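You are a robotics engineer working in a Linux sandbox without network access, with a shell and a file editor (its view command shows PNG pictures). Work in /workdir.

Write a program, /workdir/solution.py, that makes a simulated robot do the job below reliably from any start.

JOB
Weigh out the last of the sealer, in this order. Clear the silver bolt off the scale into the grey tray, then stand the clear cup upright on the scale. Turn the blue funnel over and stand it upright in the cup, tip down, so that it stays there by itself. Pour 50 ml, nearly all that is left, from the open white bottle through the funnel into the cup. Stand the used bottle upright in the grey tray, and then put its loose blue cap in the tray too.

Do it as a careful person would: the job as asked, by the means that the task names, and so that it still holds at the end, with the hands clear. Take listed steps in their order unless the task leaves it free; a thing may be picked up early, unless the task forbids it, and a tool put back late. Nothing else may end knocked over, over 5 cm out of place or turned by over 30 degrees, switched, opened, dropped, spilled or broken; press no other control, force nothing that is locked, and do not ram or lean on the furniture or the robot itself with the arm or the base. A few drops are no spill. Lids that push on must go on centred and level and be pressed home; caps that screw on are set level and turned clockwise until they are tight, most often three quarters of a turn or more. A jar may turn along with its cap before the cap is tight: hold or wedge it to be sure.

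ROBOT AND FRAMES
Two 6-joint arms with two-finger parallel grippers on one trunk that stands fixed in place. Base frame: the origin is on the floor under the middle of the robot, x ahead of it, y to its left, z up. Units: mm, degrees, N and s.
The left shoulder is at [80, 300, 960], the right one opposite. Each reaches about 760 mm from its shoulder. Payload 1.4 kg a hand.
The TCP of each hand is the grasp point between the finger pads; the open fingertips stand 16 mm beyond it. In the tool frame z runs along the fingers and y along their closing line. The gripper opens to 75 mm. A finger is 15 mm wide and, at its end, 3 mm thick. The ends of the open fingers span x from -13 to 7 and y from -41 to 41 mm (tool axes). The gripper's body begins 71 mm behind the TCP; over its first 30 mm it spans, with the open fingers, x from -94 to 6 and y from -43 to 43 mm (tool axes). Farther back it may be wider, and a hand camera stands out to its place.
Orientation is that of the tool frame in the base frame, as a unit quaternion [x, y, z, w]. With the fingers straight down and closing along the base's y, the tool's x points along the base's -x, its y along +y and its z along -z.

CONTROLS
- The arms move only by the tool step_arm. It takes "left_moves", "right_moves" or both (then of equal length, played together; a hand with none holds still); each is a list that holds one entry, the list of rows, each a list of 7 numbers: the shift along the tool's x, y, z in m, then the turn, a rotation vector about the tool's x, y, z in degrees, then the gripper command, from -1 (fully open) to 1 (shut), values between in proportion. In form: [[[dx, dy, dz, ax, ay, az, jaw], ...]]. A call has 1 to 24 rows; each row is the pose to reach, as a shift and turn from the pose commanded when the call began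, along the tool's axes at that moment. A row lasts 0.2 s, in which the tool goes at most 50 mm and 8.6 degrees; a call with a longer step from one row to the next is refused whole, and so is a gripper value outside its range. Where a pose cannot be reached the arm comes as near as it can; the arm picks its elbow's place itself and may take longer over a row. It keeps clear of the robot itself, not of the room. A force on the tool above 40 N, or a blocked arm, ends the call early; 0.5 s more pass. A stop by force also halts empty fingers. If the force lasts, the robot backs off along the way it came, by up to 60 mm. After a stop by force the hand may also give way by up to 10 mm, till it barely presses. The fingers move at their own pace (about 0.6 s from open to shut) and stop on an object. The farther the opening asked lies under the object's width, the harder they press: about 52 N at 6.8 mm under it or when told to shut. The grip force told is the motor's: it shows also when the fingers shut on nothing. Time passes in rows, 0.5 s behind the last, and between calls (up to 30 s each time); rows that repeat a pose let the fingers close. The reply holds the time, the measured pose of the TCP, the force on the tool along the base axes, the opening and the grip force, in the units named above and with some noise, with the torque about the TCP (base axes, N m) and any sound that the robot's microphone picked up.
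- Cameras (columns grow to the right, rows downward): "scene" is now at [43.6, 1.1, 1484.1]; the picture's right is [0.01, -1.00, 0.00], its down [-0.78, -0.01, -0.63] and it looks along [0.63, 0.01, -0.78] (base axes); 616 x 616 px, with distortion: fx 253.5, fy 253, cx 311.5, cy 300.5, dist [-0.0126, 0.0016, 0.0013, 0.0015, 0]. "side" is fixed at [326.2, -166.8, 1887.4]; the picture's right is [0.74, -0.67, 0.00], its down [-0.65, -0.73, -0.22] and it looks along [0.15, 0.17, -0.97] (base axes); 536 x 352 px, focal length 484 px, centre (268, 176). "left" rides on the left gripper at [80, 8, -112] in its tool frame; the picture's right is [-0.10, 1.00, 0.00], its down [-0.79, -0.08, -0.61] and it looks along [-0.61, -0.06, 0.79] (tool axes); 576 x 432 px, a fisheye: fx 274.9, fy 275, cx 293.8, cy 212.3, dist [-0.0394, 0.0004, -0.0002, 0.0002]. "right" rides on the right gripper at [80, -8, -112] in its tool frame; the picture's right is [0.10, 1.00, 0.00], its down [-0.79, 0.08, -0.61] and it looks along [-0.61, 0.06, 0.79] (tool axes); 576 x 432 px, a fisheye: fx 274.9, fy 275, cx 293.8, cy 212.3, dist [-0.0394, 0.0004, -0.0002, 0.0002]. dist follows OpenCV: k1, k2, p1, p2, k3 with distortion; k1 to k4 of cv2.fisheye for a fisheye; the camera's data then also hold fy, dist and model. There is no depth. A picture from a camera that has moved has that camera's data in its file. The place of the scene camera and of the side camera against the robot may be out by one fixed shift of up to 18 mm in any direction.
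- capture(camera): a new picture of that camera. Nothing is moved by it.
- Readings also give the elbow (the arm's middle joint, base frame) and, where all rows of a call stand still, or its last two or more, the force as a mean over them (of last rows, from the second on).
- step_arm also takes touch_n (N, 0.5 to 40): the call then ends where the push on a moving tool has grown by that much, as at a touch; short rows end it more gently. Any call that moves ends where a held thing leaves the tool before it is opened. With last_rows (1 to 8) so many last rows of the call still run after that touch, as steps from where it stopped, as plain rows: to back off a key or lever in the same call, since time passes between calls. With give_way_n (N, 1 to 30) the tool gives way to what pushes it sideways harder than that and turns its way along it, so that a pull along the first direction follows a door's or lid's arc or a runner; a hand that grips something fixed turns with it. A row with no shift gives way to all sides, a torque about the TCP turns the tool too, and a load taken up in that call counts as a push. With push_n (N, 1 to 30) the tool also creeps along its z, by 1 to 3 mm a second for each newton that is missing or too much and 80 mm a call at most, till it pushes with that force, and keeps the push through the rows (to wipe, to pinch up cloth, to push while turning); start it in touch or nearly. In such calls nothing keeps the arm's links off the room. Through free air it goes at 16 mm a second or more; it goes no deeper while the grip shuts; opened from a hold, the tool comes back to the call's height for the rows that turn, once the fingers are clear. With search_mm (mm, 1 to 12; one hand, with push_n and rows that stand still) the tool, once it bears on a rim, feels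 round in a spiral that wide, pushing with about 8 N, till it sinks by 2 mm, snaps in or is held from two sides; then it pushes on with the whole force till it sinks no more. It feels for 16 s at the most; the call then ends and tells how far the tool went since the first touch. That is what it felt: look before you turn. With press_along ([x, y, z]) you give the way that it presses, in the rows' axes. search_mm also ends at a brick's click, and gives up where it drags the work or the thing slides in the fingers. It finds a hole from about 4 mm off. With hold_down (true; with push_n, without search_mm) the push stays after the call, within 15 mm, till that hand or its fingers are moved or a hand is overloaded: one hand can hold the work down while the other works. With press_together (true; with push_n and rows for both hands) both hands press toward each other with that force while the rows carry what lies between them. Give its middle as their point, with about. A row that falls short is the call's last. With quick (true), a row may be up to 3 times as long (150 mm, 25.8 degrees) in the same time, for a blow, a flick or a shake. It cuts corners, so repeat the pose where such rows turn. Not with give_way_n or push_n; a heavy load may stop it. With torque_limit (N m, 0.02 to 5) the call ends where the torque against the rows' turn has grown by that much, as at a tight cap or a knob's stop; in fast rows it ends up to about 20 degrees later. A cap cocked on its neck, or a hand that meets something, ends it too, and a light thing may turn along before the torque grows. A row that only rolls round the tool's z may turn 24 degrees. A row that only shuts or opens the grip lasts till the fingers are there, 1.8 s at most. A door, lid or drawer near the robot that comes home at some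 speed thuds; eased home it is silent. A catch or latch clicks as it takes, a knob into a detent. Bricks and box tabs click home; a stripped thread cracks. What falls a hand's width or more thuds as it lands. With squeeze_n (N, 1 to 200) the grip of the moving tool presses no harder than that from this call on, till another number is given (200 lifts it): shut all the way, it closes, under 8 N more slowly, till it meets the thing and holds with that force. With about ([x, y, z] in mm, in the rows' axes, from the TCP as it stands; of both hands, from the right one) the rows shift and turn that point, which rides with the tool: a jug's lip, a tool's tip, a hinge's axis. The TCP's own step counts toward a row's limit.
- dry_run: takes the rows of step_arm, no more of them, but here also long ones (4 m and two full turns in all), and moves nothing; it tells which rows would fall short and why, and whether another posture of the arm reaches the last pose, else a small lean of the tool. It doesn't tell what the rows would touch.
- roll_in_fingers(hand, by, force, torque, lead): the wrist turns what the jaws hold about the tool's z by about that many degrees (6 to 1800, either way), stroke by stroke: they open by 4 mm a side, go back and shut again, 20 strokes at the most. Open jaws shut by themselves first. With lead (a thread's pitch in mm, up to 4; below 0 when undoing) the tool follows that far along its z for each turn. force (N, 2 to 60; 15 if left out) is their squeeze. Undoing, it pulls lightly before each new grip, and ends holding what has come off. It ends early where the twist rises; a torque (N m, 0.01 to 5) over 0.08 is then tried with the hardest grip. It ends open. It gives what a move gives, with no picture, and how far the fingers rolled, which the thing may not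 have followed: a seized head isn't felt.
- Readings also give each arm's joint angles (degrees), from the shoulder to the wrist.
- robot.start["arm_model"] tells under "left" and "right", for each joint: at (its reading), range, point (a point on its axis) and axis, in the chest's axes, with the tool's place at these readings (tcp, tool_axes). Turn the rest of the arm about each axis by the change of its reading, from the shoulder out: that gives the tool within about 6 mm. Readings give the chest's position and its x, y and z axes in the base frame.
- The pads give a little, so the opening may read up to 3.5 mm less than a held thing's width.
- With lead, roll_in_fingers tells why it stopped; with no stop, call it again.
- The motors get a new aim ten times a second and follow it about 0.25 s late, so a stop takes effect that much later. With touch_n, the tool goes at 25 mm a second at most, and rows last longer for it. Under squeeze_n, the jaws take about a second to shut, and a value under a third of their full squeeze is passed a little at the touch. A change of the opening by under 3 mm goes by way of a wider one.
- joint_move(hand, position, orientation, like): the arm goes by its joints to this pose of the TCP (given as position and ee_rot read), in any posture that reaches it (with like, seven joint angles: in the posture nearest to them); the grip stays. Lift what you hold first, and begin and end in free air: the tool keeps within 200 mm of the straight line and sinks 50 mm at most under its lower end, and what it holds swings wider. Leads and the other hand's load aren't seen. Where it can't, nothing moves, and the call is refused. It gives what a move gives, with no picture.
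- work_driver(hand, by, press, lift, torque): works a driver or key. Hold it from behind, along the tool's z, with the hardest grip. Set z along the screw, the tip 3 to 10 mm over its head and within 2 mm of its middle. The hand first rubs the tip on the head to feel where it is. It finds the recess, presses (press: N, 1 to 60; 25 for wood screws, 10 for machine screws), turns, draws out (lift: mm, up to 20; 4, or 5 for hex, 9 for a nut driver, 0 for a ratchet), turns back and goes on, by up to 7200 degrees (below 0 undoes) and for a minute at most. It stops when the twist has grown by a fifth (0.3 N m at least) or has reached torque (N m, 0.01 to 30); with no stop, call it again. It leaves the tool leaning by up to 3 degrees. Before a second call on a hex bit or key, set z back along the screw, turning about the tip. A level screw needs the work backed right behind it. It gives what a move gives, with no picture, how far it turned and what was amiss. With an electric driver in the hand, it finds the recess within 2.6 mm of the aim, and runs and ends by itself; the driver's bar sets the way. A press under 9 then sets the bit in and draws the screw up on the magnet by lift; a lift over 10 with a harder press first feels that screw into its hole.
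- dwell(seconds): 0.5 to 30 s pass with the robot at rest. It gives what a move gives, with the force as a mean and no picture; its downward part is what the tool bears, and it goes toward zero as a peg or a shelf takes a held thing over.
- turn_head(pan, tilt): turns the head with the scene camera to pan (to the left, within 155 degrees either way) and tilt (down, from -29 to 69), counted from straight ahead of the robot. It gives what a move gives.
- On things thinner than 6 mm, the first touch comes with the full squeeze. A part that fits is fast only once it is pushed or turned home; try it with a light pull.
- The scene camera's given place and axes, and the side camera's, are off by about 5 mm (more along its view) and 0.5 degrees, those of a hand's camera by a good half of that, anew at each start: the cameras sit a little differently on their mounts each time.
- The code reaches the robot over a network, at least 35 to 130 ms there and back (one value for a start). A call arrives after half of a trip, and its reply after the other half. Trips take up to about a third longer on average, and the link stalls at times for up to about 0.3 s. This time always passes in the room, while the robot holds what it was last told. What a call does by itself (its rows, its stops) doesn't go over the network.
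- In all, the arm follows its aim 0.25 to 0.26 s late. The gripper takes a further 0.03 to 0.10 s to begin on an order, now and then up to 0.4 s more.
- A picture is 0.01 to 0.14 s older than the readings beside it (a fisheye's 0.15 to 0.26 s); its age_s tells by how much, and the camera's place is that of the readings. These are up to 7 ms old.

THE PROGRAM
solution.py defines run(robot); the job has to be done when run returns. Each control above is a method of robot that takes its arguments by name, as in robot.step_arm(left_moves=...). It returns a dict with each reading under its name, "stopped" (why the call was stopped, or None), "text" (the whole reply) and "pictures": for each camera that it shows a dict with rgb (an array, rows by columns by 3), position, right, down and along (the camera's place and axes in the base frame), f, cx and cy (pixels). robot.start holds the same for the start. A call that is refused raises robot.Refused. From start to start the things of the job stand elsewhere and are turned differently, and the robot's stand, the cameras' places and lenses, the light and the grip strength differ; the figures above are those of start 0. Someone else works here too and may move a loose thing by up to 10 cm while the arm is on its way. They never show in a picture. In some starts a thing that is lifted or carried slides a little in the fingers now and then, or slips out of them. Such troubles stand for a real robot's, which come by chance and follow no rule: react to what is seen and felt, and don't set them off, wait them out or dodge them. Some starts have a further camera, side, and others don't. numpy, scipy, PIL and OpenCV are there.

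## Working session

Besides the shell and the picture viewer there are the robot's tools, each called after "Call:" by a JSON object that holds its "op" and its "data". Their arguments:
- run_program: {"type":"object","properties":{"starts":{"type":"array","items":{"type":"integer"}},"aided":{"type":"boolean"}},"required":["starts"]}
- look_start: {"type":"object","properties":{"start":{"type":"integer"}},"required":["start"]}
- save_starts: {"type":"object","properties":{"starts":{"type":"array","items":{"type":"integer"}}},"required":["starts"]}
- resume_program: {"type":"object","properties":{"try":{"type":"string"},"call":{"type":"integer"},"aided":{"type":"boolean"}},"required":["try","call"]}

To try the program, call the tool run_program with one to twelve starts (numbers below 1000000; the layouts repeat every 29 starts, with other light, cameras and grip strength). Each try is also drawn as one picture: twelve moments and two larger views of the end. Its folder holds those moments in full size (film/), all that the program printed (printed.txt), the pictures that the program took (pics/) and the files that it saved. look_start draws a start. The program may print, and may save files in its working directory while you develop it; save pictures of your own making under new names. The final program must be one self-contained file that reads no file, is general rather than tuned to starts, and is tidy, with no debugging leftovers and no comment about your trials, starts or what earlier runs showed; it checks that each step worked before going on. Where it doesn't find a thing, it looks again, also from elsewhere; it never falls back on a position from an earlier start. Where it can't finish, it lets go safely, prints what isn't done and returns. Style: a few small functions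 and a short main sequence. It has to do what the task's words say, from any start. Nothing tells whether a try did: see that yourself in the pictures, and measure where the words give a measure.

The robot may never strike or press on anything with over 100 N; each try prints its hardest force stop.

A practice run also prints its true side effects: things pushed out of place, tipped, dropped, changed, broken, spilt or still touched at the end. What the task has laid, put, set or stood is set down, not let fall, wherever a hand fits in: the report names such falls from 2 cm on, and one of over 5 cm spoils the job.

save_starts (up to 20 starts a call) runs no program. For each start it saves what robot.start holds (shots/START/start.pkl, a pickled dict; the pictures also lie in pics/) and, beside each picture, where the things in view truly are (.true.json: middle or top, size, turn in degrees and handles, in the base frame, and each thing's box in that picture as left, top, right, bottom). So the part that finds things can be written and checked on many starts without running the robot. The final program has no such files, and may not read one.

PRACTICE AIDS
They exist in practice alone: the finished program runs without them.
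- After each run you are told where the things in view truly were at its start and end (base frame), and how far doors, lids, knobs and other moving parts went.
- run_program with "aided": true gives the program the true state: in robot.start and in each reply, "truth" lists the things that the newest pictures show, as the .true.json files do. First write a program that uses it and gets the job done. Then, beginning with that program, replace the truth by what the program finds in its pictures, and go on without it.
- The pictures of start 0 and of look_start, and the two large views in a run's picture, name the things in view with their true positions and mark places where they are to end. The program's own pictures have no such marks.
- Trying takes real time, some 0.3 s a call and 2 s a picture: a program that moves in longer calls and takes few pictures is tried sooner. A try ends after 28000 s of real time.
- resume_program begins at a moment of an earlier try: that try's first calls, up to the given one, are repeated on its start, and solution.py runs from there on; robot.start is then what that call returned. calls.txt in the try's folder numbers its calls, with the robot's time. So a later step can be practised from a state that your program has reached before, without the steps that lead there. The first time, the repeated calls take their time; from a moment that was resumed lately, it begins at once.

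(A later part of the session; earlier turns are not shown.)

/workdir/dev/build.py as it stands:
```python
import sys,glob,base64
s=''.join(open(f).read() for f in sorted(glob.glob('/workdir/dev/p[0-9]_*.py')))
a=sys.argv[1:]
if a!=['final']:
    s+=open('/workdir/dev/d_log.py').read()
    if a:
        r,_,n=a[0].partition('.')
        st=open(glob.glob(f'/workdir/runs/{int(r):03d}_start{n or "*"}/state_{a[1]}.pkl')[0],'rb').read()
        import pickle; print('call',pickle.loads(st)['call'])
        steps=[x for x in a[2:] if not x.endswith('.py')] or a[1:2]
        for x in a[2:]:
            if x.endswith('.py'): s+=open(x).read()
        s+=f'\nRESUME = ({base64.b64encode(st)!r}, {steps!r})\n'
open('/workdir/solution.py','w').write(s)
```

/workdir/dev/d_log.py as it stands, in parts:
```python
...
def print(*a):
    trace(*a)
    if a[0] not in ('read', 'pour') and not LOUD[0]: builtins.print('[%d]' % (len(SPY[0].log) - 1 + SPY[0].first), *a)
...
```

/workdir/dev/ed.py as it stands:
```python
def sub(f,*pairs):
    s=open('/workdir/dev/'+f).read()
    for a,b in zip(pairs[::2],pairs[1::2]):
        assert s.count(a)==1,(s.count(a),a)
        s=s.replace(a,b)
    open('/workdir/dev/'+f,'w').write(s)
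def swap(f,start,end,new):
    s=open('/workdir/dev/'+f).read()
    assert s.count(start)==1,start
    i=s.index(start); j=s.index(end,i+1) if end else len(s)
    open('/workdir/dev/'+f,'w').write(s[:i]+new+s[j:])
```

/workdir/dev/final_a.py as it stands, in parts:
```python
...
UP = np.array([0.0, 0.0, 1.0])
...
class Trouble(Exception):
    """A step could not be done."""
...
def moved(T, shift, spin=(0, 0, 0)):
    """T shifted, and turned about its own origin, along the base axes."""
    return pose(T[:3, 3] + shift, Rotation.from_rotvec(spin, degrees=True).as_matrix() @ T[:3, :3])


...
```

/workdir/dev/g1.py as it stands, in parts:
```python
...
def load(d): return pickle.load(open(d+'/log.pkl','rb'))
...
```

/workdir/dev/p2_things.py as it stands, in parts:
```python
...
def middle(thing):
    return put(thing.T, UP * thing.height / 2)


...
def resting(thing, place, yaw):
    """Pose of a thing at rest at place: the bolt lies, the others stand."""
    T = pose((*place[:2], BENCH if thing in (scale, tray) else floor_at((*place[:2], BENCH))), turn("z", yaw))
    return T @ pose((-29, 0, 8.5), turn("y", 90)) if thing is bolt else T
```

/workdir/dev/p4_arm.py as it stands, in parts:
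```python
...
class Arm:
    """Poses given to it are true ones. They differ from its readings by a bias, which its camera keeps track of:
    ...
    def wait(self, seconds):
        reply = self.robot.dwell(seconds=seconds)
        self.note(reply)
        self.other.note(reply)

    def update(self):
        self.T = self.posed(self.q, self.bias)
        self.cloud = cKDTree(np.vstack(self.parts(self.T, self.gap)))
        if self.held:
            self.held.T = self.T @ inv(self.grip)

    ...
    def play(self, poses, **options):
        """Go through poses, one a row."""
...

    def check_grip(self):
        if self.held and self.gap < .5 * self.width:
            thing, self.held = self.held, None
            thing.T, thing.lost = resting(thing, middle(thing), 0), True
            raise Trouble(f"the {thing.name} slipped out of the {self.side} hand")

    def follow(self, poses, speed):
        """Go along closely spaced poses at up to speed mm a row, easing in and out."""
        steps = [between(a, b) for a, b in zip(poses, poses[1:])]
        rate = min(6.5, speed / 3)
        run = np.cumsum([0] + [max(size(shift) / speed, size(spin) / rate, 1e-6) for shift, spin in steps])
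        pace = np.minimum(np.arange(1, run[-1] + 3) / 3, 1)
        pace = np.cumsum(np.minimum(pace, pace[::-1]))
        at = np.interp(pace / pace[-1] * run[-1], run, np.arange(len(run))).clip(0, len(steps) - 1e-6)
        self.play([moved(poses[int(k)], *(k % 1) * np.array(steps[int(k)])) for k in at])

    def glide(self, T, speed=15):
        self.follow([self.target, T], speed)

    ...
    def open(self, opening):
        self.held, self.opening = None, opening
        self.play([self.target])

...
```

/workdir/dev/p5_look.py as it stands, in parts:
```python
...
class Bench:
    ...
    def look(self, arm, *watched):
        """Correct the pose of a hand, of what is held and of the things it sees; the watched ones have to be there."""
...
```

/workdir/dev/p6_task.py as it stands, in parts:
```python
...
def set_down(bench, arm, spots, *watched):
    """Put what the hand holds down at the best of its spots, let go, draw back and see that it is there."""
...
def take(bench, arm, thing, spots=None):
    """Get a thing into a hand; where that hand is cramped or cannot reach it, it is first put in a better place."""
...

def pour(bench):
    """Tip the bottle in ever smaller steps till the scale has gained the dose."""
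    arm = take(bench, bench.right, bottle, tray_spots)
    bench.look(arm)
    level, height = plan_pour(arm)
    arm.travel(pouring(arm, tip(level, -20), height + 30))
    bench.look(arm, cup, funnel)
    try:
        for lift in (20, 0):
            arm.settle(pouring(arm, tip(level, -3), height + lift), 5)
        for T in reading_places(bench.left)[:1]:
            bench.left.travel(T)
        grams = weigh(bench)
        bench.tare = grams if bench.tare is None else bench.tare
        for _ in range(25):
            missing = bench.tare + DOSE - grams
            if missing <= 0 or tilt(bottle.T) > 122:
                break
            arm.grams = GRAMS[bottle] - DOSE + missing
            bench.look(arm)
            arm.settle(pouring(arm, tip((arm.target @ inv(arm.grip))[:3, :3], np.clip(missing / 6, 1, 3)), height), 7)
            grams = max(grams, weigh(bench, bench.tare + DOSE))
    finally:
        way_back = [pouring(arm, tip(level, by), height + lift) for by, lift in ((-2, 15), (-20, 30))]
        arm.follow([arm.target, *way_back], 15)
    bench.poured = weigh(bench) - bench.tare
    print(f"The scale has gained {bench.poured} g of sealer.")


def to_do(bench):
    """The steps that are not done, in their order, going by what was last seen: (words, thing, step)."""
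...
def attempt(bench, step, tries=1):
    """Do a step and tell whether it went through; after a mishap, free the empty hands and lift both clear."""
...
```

```bash
cd /workdir; sed -n '108,156p' runs/021_start315/trace.txt | cut -c1-200; cat > /tmp/lg.py <<'E'
import pickle,sys,numpy as np
np.set_printoptions(precision=1,suppress=True,linewidth=200)
L=pickle.load(open(sys.argv[1]+'/log.pkl','rb'))
for i in range(int(sys.argv[2]),int(sys.argv[3])):
    n,k,r=L[i]
    if n=='capture': continue
    t=[x for x in r.get('truth') or [] if 'bottle' in x['name'] and 'sealer' in x['name']]
    print(i,n,{a:(len(b[0]) if 'moves' in a else b) for a,b in k.items()},'t',r.get('clock'),r.get('right_position'),'gap',r.get('right_finger_gap'),'gf',r.get('right_gripper_force'),'F',r.get('right_ft_force'),r.get('stopped'), t and (t[0]['centre'],t[0]['tilt']))
E
python3 /tmp/lg.py runs/021_start315 138 150;python3 /tmp/lg.py runs/021_start315 166 184
```

```text
[115] look r err [-9.2  2.9  3.4] [ 0.1 -1.  -0.6] gap 6.5 sca 0.77/0.6 (0 0 0); fun 0.53/0.6 (-0 -1 1) t180/180; cup 0.83/0.8 (2 1 0)
[116]       true funnel [582.   9. 886.] tilt 180 yaw 106.0
[116] moved [-0.6 -0.1 -1.9] [0.  0.1 0.2]
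[118]       true funnel [583.   8. 888.] tilt 180 yaw 106.0
[118] settle (1,) 3 [-0.2  0.7  0.5] [-0.1  0.   0. ]
[119]       true funnel [584.   8. 885.] tilt 179 yaw 106.0
[119] moved [0.3 0.8 1.5] [ 0.2 -0.4 -0.1]
[122] moved [ 0.2  0.2 -1.5] [ 0.   0.  -0.1]
[123] moved [-2.9  0.9 -2.7] [0.2 0.6 0.1]
[127] look l err [-13.6  -4.7 -12.7] [ 1.   4.7 -0.8] gap 74.9 sca 0.69/0.9; tra 0.78/0.9 (5 -0 1); fun 0.49/0.5 (-1 -2 2) t180/180; bot 0.54/1.0 (3 -5 0); cap 0.78/1.0 (1 -4 0); cup 0.62/0.8 (0 0 0);
[129] look r err [-3.4 -1.9  1.2] [ 0.1 -1.1 -0.4] gap 74.9 sca 0.74/0.6; tra 0.70/1.0 (5 -0 1); fun 0.59/0.3 (-1 -2 2) t180/180; bot 0.53/1.0 (3 -4 0); cap 0.33/0.3 (1 -4 0); cup 0.84/0.8 (1 1 0); bo
[129] locate funnel 3 9 0.69 [-1.2 -0.4  0.6] False
[129] == pour cpu 72
[130] moved [-1.6 -0.8  1.8] [-0.2 -0.3  0. ]
[132] look r err [-6.4 -1.8  2.7] [ 0.2 -0.5 -0.3] gap 74.9 sca 0.71/0.2 (0 0 0); fun 0.57/0.6 (-1 -0 1) t179/180; bot 0.50/0.4 (4 -3 0); cup 0.43/0.4 (1 1 0)
[133] moved [-1.6  1.2 -1.5] [0.5 0.5 0.4]
[135] look r err [-6.2 -0.   4.9] [ 0.4 -0.3 -0.4] gap 74.9 sca 0.51/0.3 (0 0 0); tra 0.72/0.4 (5 -0 1); fun 0.73/0.2 (-1 -0 1) t179/180; bot 0.61/0.9 (2 -5 0); cap 0.57/0.3 (1 -4 0); cup 0.15/0.3 (1 
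[136] moved [-1.  -0.7 -2.2] [ 0.3  0.6 -0.1]
[138] look r err [-7.3  0.   6. ] [ 0.6 -0.3 -0.4] gap 74.9 sca 0.67/0.2 (0 0 0); tra 0.43/0.2 (5 -0 1); bot 0.61/0.7 (3 -4 0)
[139] moved [-0.5 -0.4 -0.9] [ 0.1  0.3 -0.3]
[139] settle () 1 [-0.5 -0.4 -0.9] [ 0.1  0.3 -0.3]
[142]       true laminate sealer bottle [ 382. -174.  915.] tilt 0 yaw -49.0
[142] moved [-0.4 -0.3  0.4] [ 0.1  0.2 -0.1]
[144] look r err [-7.8 -0.3  5.1] [ 0.6 -0.2 -0.4] gap 64.1 sca 0.58/0.2 (0 0 0); fun 0.61/0.2 (-1 -0 1) t179/180; bot 0.67/0.5 (3 -4 0)
[145]       true laminate sealer bottle [ 443. -169.  884.] tilt 0 yaw -68.0
[145] STOP stopped in row 10 (right hand): the held thing left the tool; the commanded pose is now the measured one
[145] Trouble: the right arm stopped: stopped in row 10 (right hand): the held thing left the tool; the commanded pose is now the measured one
[151] moved [-1.6 -1.1  2.5] [ 0.1 -0.1 -0.4]
[152] moved [-2.9  1.   2.9] [-0.1 -0.2 -0.6]
[156] look l err [-13.   -4.6 -12.7] [ 1.   4.8 -0.8] gap 74.9 sca 0.70/0.9; tra 0.50/0.6 (5 -1 1); fun 0.57/0.5 (-1 -1 1) t179/180; bot 0.09/1.0 (91 19 0); cap 0.76/1.0 (1 -4 0); cup 0.65/0.8 (0 0 0)
[158] look r err [-3.2 -1.3  2.8] [-0.  -0.9 -0.4] gap 74.4 sca 0.64/0.7; tra 0.65/1.0 (6 -1 1); fun 0.66/0.3 (-1 -1 1) t179/180; bot 0.09/1.0 (91 19 0); cap 0.77/1.0 (2 -4 0); cup 0.55/0.8 (1 0 0); b
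[158] locate bottle 3 9 0.54 [ 3.5 -2.2  0. ] False
[158] == pour cpu 82
[159] moved [-1.6 -0.8  4.6] [ 0.2 -0.3 -0.6]
[161] look r err [-7.5  0.7  5.1] [ 1.  -0.7 -0.2] gap 74.4 sca 0.78/0.3 (0 0 0); fun 0.52/0.6 (-1 -1 1) t179/180; bot 0.55/0.4 (5 -1 0); cup 0.64/0.4 (1 0 0)
[162] moved [-1.7 -0.8 -0.1] [ 0.1  0.4 -0.6]
[164] look r err [-7.7 -0.2  6.9] [ 0.9 -0.7 -0. ] gap 74.4 sca 0.70/0.6 (0 0 0); tra 0.67/0.5 (6 -1 1); fun 0.48/0.3 (-1 -1 1) t179/180; bot 0.61/0.9 (2 -4 0); cap 0.72/1.0 (1 -3 0); cup 0.19/0.4 (1 
[165] moved [-1.8 -0.8  0.1] [-0.2  0.7 -0.4]
[167] look r err [-8.6  0.2  7. ] [ 0.9 -0.6 -0. ] gap 74.4 sca 0.70/0.6 (0 0 0); tra 0.67/0.4 (5 -1 1); bot 0.59/0.7 (2 -4 0); cap 0.74/1.0 (1 -3 0); cup 0.13/0.1 (0 0 0)
[168] moved [-1.6 -1.4 -0.2] [-0.   0.2 -0.7]
[170] settle () 3 [ 1.1 -0.1 -0.1] [ 0.   0.  -0.1]
[173]       true laminate sealer bottle [ 444. -170.  884.] tilt 1 yaw -72.0
[173] moved [ 5.9  1.3 18.5] [ 0.9 -3.1  0.3]
[175] look r err [-9.4  1.2  7. ] [ 1.  -0.6  0.2] gap 36.5 sca 0.69/0.6 (0 0 0); tra 0.78/0.1 (5 -1 1); fun 0.31/0.3 (-2 -1 1) t179/180; bot 0.32/0.3 (4 -3 50) t4/1; cap 0.81/0.6 (0 -4 0)
[176]       true laminate sealer bottle [ 586. -140.  976.] tilt 65 yaw -62.0
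[176] Trouble: the bottle slipped out of the right hand
[182]       true laminate sealer bottle [ 578. -255.  885.] tilt 33 yaw -69.0
[182] SOUND ['heard: thud']
[183]       true laminate sealer bottle [ 703. -262.  833.] tilt 90 yaw -162.0
139 step_arm {'right_moves': 3} t 243.8 [385.8, -173.3, 887.9] gap 74.9 gf 0.0 F [-3.5, -0.8, 3.1] None ([383.0, -174.0, 884.0], 0)
140 step_arm {'right_moves': 1, 'squeeze_n': 35} t 245.0 [386.3, -173.3, 888.1] gap 64.1 gf 31.8 F [-3.0, -1.5, 2.5] None ([383.0, -174.0, 884.0], 0)
141 dwell {'seconds': 0.5} t 246.0 [386.3, -173.3, 888.1] gap 64.1 gf 32.0 F [-1.4, -1.1, 1.2] None ([383.0, -174.0, 884.0], 0)
142 step_arm {'right_moves': 5} t 247.6 [385.8, -173.2, 919.7] gap 64.1 gf 30.8 F [0.4, -0.4, -4.6] None ([382.0, -174.0, 915.0], 0)
143 dwell {'seconds': 0.5} t 248.6 [385.8, -173.2, 919.8] gap 64.1 gf 31.7 F [0.2, 0.0, -4.3] None ([382.0, -174.0, 915.0], 0)
145 step_arm {'right_moves': 16} t 254.3 [533.0, -141.7, 980.9] gap 25.2 gf 0.1 F [4.5, 1.4, 0.0] stopped in row 10 (right hand): the held thing left the tool; the commanded pose is now the measured one ([443.0, -169.0, 884.0], 0)
146 dwell {'seconds': 0.5} t 255.4 [532.7, -142.3, 980.5] gap 0.0 gf 28.2 F [3.4, 1.3, -0.2] None ([443.0, -169.0, 884.0], 0)
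148 step_arm {'left_moves': 1} t 256.2 [532.7, -142.3, 980.4] gap 0.0 gf 28.0 F [1.8, 0.5, 0.6] None ([443.0, -169.0, 884.0], 0)
149 dwell {'seconds': 0.5} t 257.3 [532.7, -142.3, 980.4] gap 0.0 gf 27.9 F [2.2, 1.0, -0.6] None ([443.0, -169.0, 884.0], 0)
166 dwell {'seconds': 0.5} t 283.1 [439.6, -171.8, 889.1] gap 74.4 gf 0.0 F [-2.6, -0.7, 1.0] None ([443.0, -169.0, 884.0], 0)
168 step_arm {'right_moves': 3} t 284.7 [445.9, -169.1, 887.6] gap 74.4 gf 0.0 F [-2.7, -1.4, 2.4] None ([443.0, -169.0, 884.0], 0)
169 step_arm {'right_moves': 1} t 285.5 [448.2, -168.3, 889.7] gap 74.4 gf 0.1 F [-5.4, -1.4, 1.8] None ([443.0, -169.0, 884.0], 0)
170 step_arm {'right_moves': 1} t 286.2 [448.6, -167.9, 887.7] gap 74.4 gf 0.0 F [-2.7, -0.8, 2.0] None ([443.0, -169.0, 884.0], 0)
171 step_arm {'right_moves': 1, 'squeeze_n': 35} t 287.4 [448.7, -166.9, 888.0] gap 63.6 gf 32.3 F [-3.1, 0.0, 0.6] None ([443.0, -168.0, 884.0], 0)
172 dwell {'seconds': 0.5} t 288.4 [448.8, -166.9, 888.0] gap 63.6 gf 32.2 F [-2.5, -0.2, 0.4] None ([443.0, -168.0, 884.0], 0)
173 step_arm {'right_moves': 5} t 290.5 [453.6, -166.6, 936.8] gap 37.2 gf 21.9 F [0.2, 1.8, -1.6] None ([444.0, -170.0, 884.0], 1)
174 dwell {'seconds': 0.5} t 291.6 [453.8, -165.9, 937.1] gap 36.5 gf 29.6 F [0.4, 0.2, -0.5] None ([444.0, -170.0, 884.0], 1)
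176 step_arm {'right_moves': 16} t 298.8 [594.5, -77.1, 998.6] gap 27.4 gf 27.9 F [-6.3, -6.1, -2.9] None ([586.0, -140.0, 976.0], 65)
177 dwell {'seconds': 0.5} t 299.9 [594.5, -77.1, 998.7] gap 27.4 gf 28.7 F [-4.4, -4.7, -2.6] None ([586.0, -140.0, 976.0], 65)
179 step_arm {'left_moves': 1} t 300.7 [594.5, -77.0, 998.7] gap 27.4 gf 28.1 F [-5.8, -4.9, -2.9] None ([586.0, -139.0, 976.0], 65)
180 dwell {'seconds': 0.5} t 301.8 [594.5, -76.9, 998.7] gap 27.4 gf 28.8 F [-5.4, -4.2, -2.7] None ([586.0, -139.0, 976.0], 65)
182 step_arm {'right_moves': 1} t 302.7 [594.2, -77.5, 998.9] gap 52.3 gf 0.1 F [-1.7, -1.5, 0.2] None ([578.0, -255.0, 885.0], 33)
183 step_arm {'right_moves': 13} t 305.8 [556.9, -73.8, 1085.7] gap 52.3 gf 0.0 F [-5.7, -6.4, -5.2] None ([703.0, -262.0, 833.0], 90)
```

```bash
cd /workdir/dev; mkdir -p old6; cp p?_*.py old6/; python3 - <<'E'
from ed import *
swap('p4_arm.py','    def check_grip(self):','    def follow(','''    def check_grip(self):
        """Tell from the opening whether a thing has left the fingers, or the bottle has slid down toward its neck."""
        if self.held and self.gap < min(self.width / 2, 4):
            thing, self.held = self.held, None
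            thing.T, thing.lost = resting(thing, middle(thing), 0), True
            raise Trouble(f"the {thing.name} slipped out of the {self.side} hand")
        if self.held is bottle and self.gap < self.width - 5:
            height = np.interp(self.gap, (28, 34, 60), (153, 146, 124))
            self.grip, self.width = moved(self.grip, UP * (height - self.grip[2, 3])), self.gap
            self.update()
            raise Trouble(f"the bottle slid down in the {self.side} hand")

''')
sub('p6_task.py','''def pour(bench):
    """Tip the bottle in ever smaller steps till the scale has gained the dose."""
    arm = take(bench, bench.right, bottle, tray_spots)
    bench.look(arm)
''','''def take_by_body(bench, arm):
    """Get the bottle into a hand below its shoulder; where it has slid down, it is set down and taken anew."""
    if arm.held is bottle and arm.grip[2, 3] > 118:
        set_down(bench, arm, bench_spots)
    take(bench, arm, bottle, tray_spots)
    bench.look(arm)


def pour(bench):
    """Tip the bottle in ever smaller steps till the scale has gained the dose."""
    arm = bench.right
    take_by_body(bench, arm)
''')
E
cat > x_slide.py <<'E'

_close = Arm.close_on; ONCE = [1]
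def close_(s, thing, *a):
    _close(s, thing, *a)
    if thing is bottle and ONCE:
        ONCE.pop(); T = s.target
        s.held = None; s.opening = 75; s.play([T]); s.glide(moved(T, UP * 40), 10); s.opening = 0; s.play([s.target], squeeze_n=35); s.wait(.5)
        s.held = bottle; s.check_grip()
Arm.close_on = close_
def go(bench):
    attempt(bench, pour); attempt(bench, work, 3)
    print(to_do(bench))
E
python3 build.py 21.315 158 go x_slide.py; python3 ev.py 21 | cut -c1-220 | head -60
```

```text
call 158
start310 |CLEAR_BOLT r+bolt(8) [34]boltv[-1,-1,-7] t16>0 |STAND_CUP l+cup(61) |STAND_FUNNEL l+funnel(16) r+funnel(7) |SEAT_FUNNEL |POUR r+bottle(65) |STOW_BOTTLE |STOW_CAP r+cap(31) END funnel 179.0 cup [20. -2.] 

start312 |CLEAR_BOLT r+bolt(8) [33]boltv[0,-1,-3] t8>0 |STAND_CUP l+cup(62) [65]cupv[-1,0,-1] t2>0 |STAND_FUNNEL l+funnel(17) r+funnel(8) |SEAT_FUNNEL |POUR r+bottle(65) |STOW_BOTTLE |STOW_CAP r+cap(32) [341]capv[2,-1,-2

start313 |CLEAR_BOLT [13]bolt[-103,-14,0] r+bolt(0) |CLEAR_BOLT r+bolt(8) [63]boltv[0,-1,-3] t8>0 |STAND_CUP l+cup(61) |STAND_FUNNEL l+funnel(16) r+funnel(7) |SEAT_FUNNEL |POUR r+bottle(65) |STOW_BOTTLE |STOW_CAP r+cap(3

start314 |CLEAR_BOLT r+bolt(8) [32]boltv[-2,-1,0] [32]tray[-2,-2,0] |STAND_CUP [43]cup[14,-62,0] l+cup(61) [57]cup[1,-2,0] |STAND_FUNNEL l+funnel(16) r+funnel(6) |SEAT_FUNNEL |POUR r+bottle(63) |STOW_BOTTLE |STOW_CAP r+c

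start315 |CLEAR_BOLT r+bolt(57) |STAND_CUP l+cup(62) |STAND_FUNNEL l+funnel(16) r+funnel(7) |SEAT_FUNNEL |POUR r+bottle(64) |POUR r+bottle(64) [182]bottlev[-8,-115,-91] t65>33 [183]bolt[-2,-1,0] [183]tray[-1,-2,0] [183]b

start316 |CLEAR_BOLT l+bolt(8) [23]bolt[1,1,0] t0>3 [34]boltv[0,-1,-2] t4>0 r+bolt(8) [62]boltv[0,1,-8] t17>0 |STAND_CUP l+cup(62) |STAND_FUNNEL l+funnel(16) r+funnel(8) |SEAT_FUNNEL [148]cup[3,1,0] [151]funnel[2,1,-1] |

start317 |CLEAR_BOLT r+bolt(8) [20]bolt[0,0,0] t0>3 [31]boltv[1,0,0] t3>0 |STAND_CUP l+cup(62) [60]cupv[0,1,-1] t2>0 |STAND_FUNNEL l+funnel(16) r+funnel(7) |SEAT_FUNNEL [117]funnel[2,0,-1] |POUR r+bottle(65) |STOW_BOTTLE

start318 |CLEAR_BOLT [13]bolt[-84,6,0] l+bolt(0) |CLEAR_BOLT r+bolt(8) [60]boltv[-1,0,-7] t16>0 |STAND_CUP l+cup(61) |STAND_FUNNEL l+funnel(16) [106]funnel[0,-2,1] r+funnel(8) |SEAT_FUNNEL [142]cup[2,1,0] [143]funnelv[1,

start319 |CLEAR_BOLT r+bolt(8) |STAND_CUP l+cup(61) [52]cup[1,-2,1] [62]cupv[-1,0,-2] |STAND_FUNNEL l+funnel(16) r+funnel(7) |SEAT_FUNNEL |POUR r+bottle(63) |STOW_BOTTLE |STOW_CAP r+cap(32) [324]cap[-1,2,0] END funnel 17

start320 |CLEAR_BOLT r+bolt(57) [20]bolt[2,1,0] [32]boltv[-3,-1,-1] t16>0 |STAND_CUP l+cup(62) |STAND_FUNNEL l+funnel(17) [88]funnel[0,-2,1] r+funnel(8) |SEAT_FUNNEL [123]cup[2,1,0] |POUR r+bottle(64) |STOW_BOTTLE |STOW_

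start321 |CLEAR_BOLT r+bolt(8) [23]bolt[1,-3,0] [33]boltv[-2,5,-7] t14>60 [34]bolt[-2,0,0] |STAND_CUP l+cup(61) [54]cup[-1,-2,0] |STAND_FUNNEL l+funnel(16) r+funnel(8) |SEAT_FUNNEL [118]funnelv[-2,-2,-1] |POUR r+bottle(6

start322 |CLEAR_BOLT r+bolt(8) [39]boltv[1,-2,0] [39]tray[1,-3,0] [40]bolt[-3,-1,0] |STAND_CUP l+cup(61) |STAND_FUNNEL l+funnel(16) r+funnel(6) |SEAT_FUNNEL [126]cup[2,1,0] |POUR r+bottle(64) [151]bottle[-3,1,0] |STOW_BO
```

Call:
{"op": "resume_program", "data": {"try": "021_start315", "call": 158, "aided": true}}

```text
start 315: the program ran to its end; ended at 585 s after 257 calls; force stops 0; side effects: none; picture: runs/022_start315/film.png
truly, at the start (base frame, mm): bolt middle [545.0, 32.0, 827.0], turned -89.0 degrees; scrap tray middle [566.0, -387.0, 822.0], turned 133.0 degrees; mixing cup middle [410.0, 130.0, 835.0], turned -90.0 degrees; kitchen scale pan top [588.0, 0.0, 818.0], turned -90.0 degrees; funnel middle [550.0, 190.0, 862.0], turned -90.0 degrees; laminate sealer bottle middle [383.0, -174.0, 884.0], turned -49.0 degrees; lid middle [410.0, -80.0, 808.0], turned -90.0 degrees; kitchen scale tare button middle [484.0, -55.0, 819.0], slid to -0.0 (shut 0.0, open 2.0); burr stand middle [650.0, 430.0, 815.0], turned -90.0 degrees; medium router burr middle [650.0, 475.0, 833.0], turned -90.0 degrees; toggle clamp lever middle [729.0, -347.0, 917.0], turned to -0.0 degrees (shut 0.0, open 62.0); kitchen scale middle [570.0, 0.0, 809.0], turned -90.0 degrees; spindle tool middle [790.0, 91.0, 867.0], turned 0.0 degrees
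truly, at the end (base frame, mm): bolt middle [576.0, -384.0, 813.0], turned -135.0 degrees; scrap tray middle [566.0, -389.0, 822.0], turned 133.0 degrees; mixing cup middle [585.0, -5.0, 853.0], turned -93.0 degrees; kitchen scale pan top [588.0, 0.0, 818.0], turned -90.0 degrees; funnel middle [585.0, 9.0, 884.0], turned 106.0 degrees; laminate sealer bottle middle [551.0, -334.0, 888.0], turned -104.0 degrees; lid middle [599.0, -427.0, 812.0], turned -106.0 degrees; thick router burr middle [650.0, 415.0, 833.0], turned -90.0 degrees; slim router burr middle [650.0, 445.0, 833.0], turned -90.0 degrees; burr stand middle [650.0, 430.0, 815.0], turned -90.0 degrees; medium router burr middle [650.0, 475.0, 833.0], turned -90.0 degrees; kitchen scale tare button middle [484.0, -55.0, 819.0], slid to -0.0 (shut 0.0, open 2.0); toggle clamp lever middle [729.0, -347.0, 917.0], turned to -0.0 degrees (shut 0.0, open 62.0)
truly, parts that move: kitchen scale tare button slides from 0 (shut) to 2 (open) mm: -0 at the start, -0 to -0 on the way, -0 at the end; toggle clamp lever turns from 0 (shut) to 62 (open) degrees: -0 at the start, -0 to -0 on the way, -0 at the end; toggle clamp arm turns from -1 (shut) to 100 (open) degrees: 0 at the start, 0 to 0 on the way, 0 at the end
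[175] Trouble: the bottle slid down in the right hand
[356] The scale has gained 50 g of sealer.
[415] []
[415] end cpu 81
```

```bash
cd /workdir; for s in 313 318; do grep -v "moved \[" runs/021_start$s/trace.txt | sed -n '11,36p' | cut -c1-200; echo; done
```

```text
[8] locate bolt 3 4 0.64 [-6.1  5.1 -0.5] -14
[9] == clear_bolt cpu 34
[12] locate bolt 1 9 0.70 [-3.1  0.1 -0.5] -11
[12] look r err [-9.1 11.5 -0.4] [ 0.9 -0.1 -1.7] gap 75.1 sca 0.73/0.4 (0 0 0); tra 0.77/0.3 (1 1 1); fun 0.68/0.9 (-0 0 1); bol 0.37/1.0 (-3 0 -0)
[13]       true bolt [480.   7. 827.] tilt 0 yaw -114.0
[15] look r err [-9.9 12.7 -0.1] [ 0.9 -0.  -1.5] gap 75.1 sca 0.78/0.5 (0 0 0); tra 0.70/0.3 (0 0 1); fun 0.71/0.9 (-0 -0 1); bol 0.13/1.0 (99 14 -0)
[18] look r err [-10.1  12.9  -0.4] [ 0.8  0.  -1.6] gap 75.1 sca 0.68/0.4 (0 0 0); tra 0.61/0.2 (0 0 1); fun 0.64/0.7 (-1 0 1); bol 0.11/1.0 (99 14 -0)
[23] settle () 5 [0.4 2.8 1.9] [ 0.4 -0.5  0.3]
[25] Trouble: the right hand missed the bolt
[37] look l err [-10.7  10.9   0.6] [-1.6  0.7  1.5] gap 75.1 sca 0.73/1.0; tra 0.76/0.9 (0 -0 1); fun 0.78/1.0 (-1 -1 1); bot 0.52/1.0 (-0 -1 0); cap 0.78/1.0 (0 -1 0); cup 0.74/1.0 (-2 -0 0); bol 0.
[39] look r err [-9.9 10.2 -0.2] [ 0.5  0.  -1.9] gap 74.7 sca 0.75/0.7; tra 0.78/1.0 (1 0 1); fun 0.66/1.0 (-1 -0 1); bot 0.53/1.0 (-0 -1 0); cap 0.73/0.6 (1 -1 0); cup 0.96/1.0 (-1 -0 0); bol 0.09/1
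[39] locate bolt 3 9 0.82 [-1.4  3.4 -0.5] -3
[39] == clear_bolt cpu 59
[42] locate bolt 1 9 0.93 [-0.4 -1.6 -0.5] 0
[42] look r err [-8.5  7.9  0.8] [-0.3 -0.  -2.2] gap 35.9 sca 0.83/0.9 (0 0 0); fun 0.77/0.7 (0 0 1); cup 0.89/1.0 (-1 -1 0); bol 0.71/1.0 (-0 -2 -0)
[45] locate bolt 1 9 0.90 [-0.1 -0.7 -0.5] 0
[45] look r err [-9.1  9.1  0.2] [-0.4  0.2 -2. ] gap 35.9 sca 0.77/0.9 (0 0 0); fun 0.78/0.4 (0 0 1); cap 0.86/0.4 (0 -1 0); cup 0.65/1.0 (-1 -1 0); bol 0.43/1.0 (-0 -1 -0)
[48] locate bolt 1 9 0.74 [ 1.8  0.4 -0.5] 3
[48] look r err [-8.   7.4  0.1] [-0.5  0.3 -2.2] gap 35.9 sca 0.76/0.8 (0 0 0); fun 0.73/0.3 (-0 -0 1); cap 0.82/0.2 (1 -2 0); cup 0.56/1.0 (-1 -2 0); bol 0.17/1.0 (2 -0 -0)
[53] settle () 5 [0.9 0.7 2.2] [ 0.2 -0.3 -0.1]
[56]       true bolt [477.   4. 849.] tilt 1 yaw -118.0
[57]       true bolt [ 528. -278.  876.] tilt 8 yaw -162.0
[59] look r err [-8.6 10.3  1.3] [ 0.2  0.  -2.1] gap 8.5 sca 0.83/1.0 (0 0 0); tra 0.84/0.8 (1 -2 1); fun 0.77/1.0 (0 0 1); bot 0.68/0.2 (0 -1 0); bol 0.17/0.3 (4 -3 0)
[60]       true bolt [ 526. -280.  874.] tilt 8 yaw -162.0
[61]       true bolt [ 525. -280.  826.] tilt 8 yaw -162.0
[61] settle (2,) 1 [ 0.5 -1.4 -0.7] [-0.2 -0.  -0. ]

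[8] locate bolt 3 4 0.59 [-9.5  2.5 -0.5] -9
[9] == clear_bolt cpu 34
[12] locate bolt 1 9 0.76 [-2.5  2.5 -0.5] -3
[12] look l err [ 2.3  3.  -8. ] [0.9 3.5 1.6] gap 40.0 sca 0.86/0.8 (0 0 0); tra 0.83/1.0 (-4 0 1); bot 0.59/1.0 (-3 1 0); cap 0.84/0.8 (-1 1 0); bol 0.19/1.0 (-2 2 -0)
[13]       true bolt [549.  66. 827.] tilt 0 yaw -110.0
[15] look l err [ 2.3  2.5 -8.3] [1.  3.6 1.5] gap 40.0 sca 0.82/0.9 (0 0 0); tra 0.81/0.9 (-4 -0 1); bot 0.67/1.0 (-2 1 0); cap 0.86/0.6 (-1 1 0); bol 0.05/1.0 (82 -4 -0)
[18] look l err [ 2.8  3.2 -9. ] [1.  3.6 1.5] gap 40.0 sca 0.76/0.7 (0 0 0); tra 0.86/0.9 (-3 0 1); bot 0.73/1.0 (-2 2 0); bol 0.13/1.0 (82 -4 -0)
[23] settle () 5 [ 1.  -1.4  1.6] [-0.1 -0.4 -0.1]
[25] Trouble: the left hand missed the bolt
[37] look l err [ 2.1 -4.  -3. ] [-1.1  3.2  1.6] gap 74.5 sca 0.73/1.0; tra 0.83/1.0 (-4 0 1); fun 0.82/1.0 (3 -1 1); bot 0.48/1.0 (-2 1 0); cap 0.80/1.0 (-0 1 0); cup 0.70/0.9 (0 2 0); bol 0.06/1.0 
[39] look r err [-5.  -3.5  3. ] [-1.5 -2.  -0.7] gap 75.1 sca 0.79/0.9; tra 0.62/1.0 (-3 1 1); fun 0.63/1.0 (3 -0 1); bot 0.50/1.0 (-2 2 0); cap 0.82/1.0 (-0 1 0); cup 0.94/1.0 (1 2 0); bol 0.17/0.8 
[39] locate bolt 3 9 0.92 [ 1.   0.4 -0.5] -1
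[39] == clear_bolt cpu 51
[42] locate bolt 1 9 0.80 [ 1.  -0.6 -0.5] 2
[42] look r err [ 0.7 -3.2  3.3] [-0.5 -2.  -1.4] gap 35.9 sca 0.75/0.7 (0 0 0); fun 0.77/0.8 (3 0 1); cup 0.69/1.0 (1 2 0); bol 0.46/1.0 (1 -0 -0)
[45] look r err [ 1.3 -2.8  3. ] [-0.4 -2.1 -1.4] gap 35.9 sca 0.75/1.0 (0 0 0); fun 0.63/0.5 (3 0 1); cap 0.82/0.2 (-1 1 0); cup 0.46/1.0 (1 2 0); bol 0.28/1.0 (1 -0 -0)
[48] look r err [ 1.5 -3.   2.4] [-0.4 -2.  -1.3] gap 35.9 sca 0.60/1.0 (0 0 0); fun 0.50/0.2 (3 1 1); cup 0.45/1.0 (1 2 0); bol 0.30/1.0 (1 -0 -0)
[49] settle () 1 [-0.4 -0.3  1. ] [ 0.1 -0.1 -0.1]
[52]       true bolt [548.  66. 850.] tilt 1 yaw -112.0
[53]       true bolt [ 563. -332.  880.] tilt 16 yaw -139.0
[55] look r err [-2.3 -1.5  3.2] [-1.4 -1.9 -0.7] gap 8.4 sca 0.70/1.0 (0 0 0); tra 0.85/0.9 (-3 2 1); fun 0.73/0.7 (3 1 1); bot 0.64/0.4 (-3 2 0); cap 0.69/0.5 (-1 2 0); cup 0.56/1.0 (1 3 0); bol 0.1
[56]       true bolt [ 560. -335.  879.] tilt 16 yaw -139.0
[57]       true bolt [ 561. -336.  831.] tilt 16 yaw -139.0
[58]       true bolt [ 560. -335.  828.] tilt 16 yaw -139.0
[58] settle (2,) 2 [-0.6 -1.1 -1.3] [ 0.  -0.1 -0.2]
[59]       true bolt [ 561. -335.  820.] tilt 16 yaw -139.0
```

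```bash
cd /workdir/dev; python3 build.py final; cp ../solution.py final_b.py; cd ..; wc -l solution.py; awk 'length>120' solution.py; grep -n "open(\|print(\|pickle\|import " solution.py; python3 -c "import solution" && python3 -m pyflakes solution.py
```

```text
1440 solution.py
6:from collections import namedtuple
7:from contextlib import suppress
8:from functools import lru_cache
9:from itertools import product
10:from operator import itemgetter
12:import cv2
13:import numpy as np
14:from scipy.linalg import block_diag
15:from scipy.spatial import cKDTree
16:from scipy.spatial.transform import Rotation
757:    def open(self, opening):
764:            self.open(min(max(self.opening, self.gap + 25), 75))
886:                arm.open(75)
1139:    arm.open(release_gap(arm.gap))
1257:    left.open(45)
1281:    arm.open(16)
1282:    arm.open(50)
1384:    print(f"The scale has gained {bench.poured} g of sealer.")
1408:            print("Trouble:", trouble)
1440:        print("Not done:", words)
python3.13: No module named pyflakes
```

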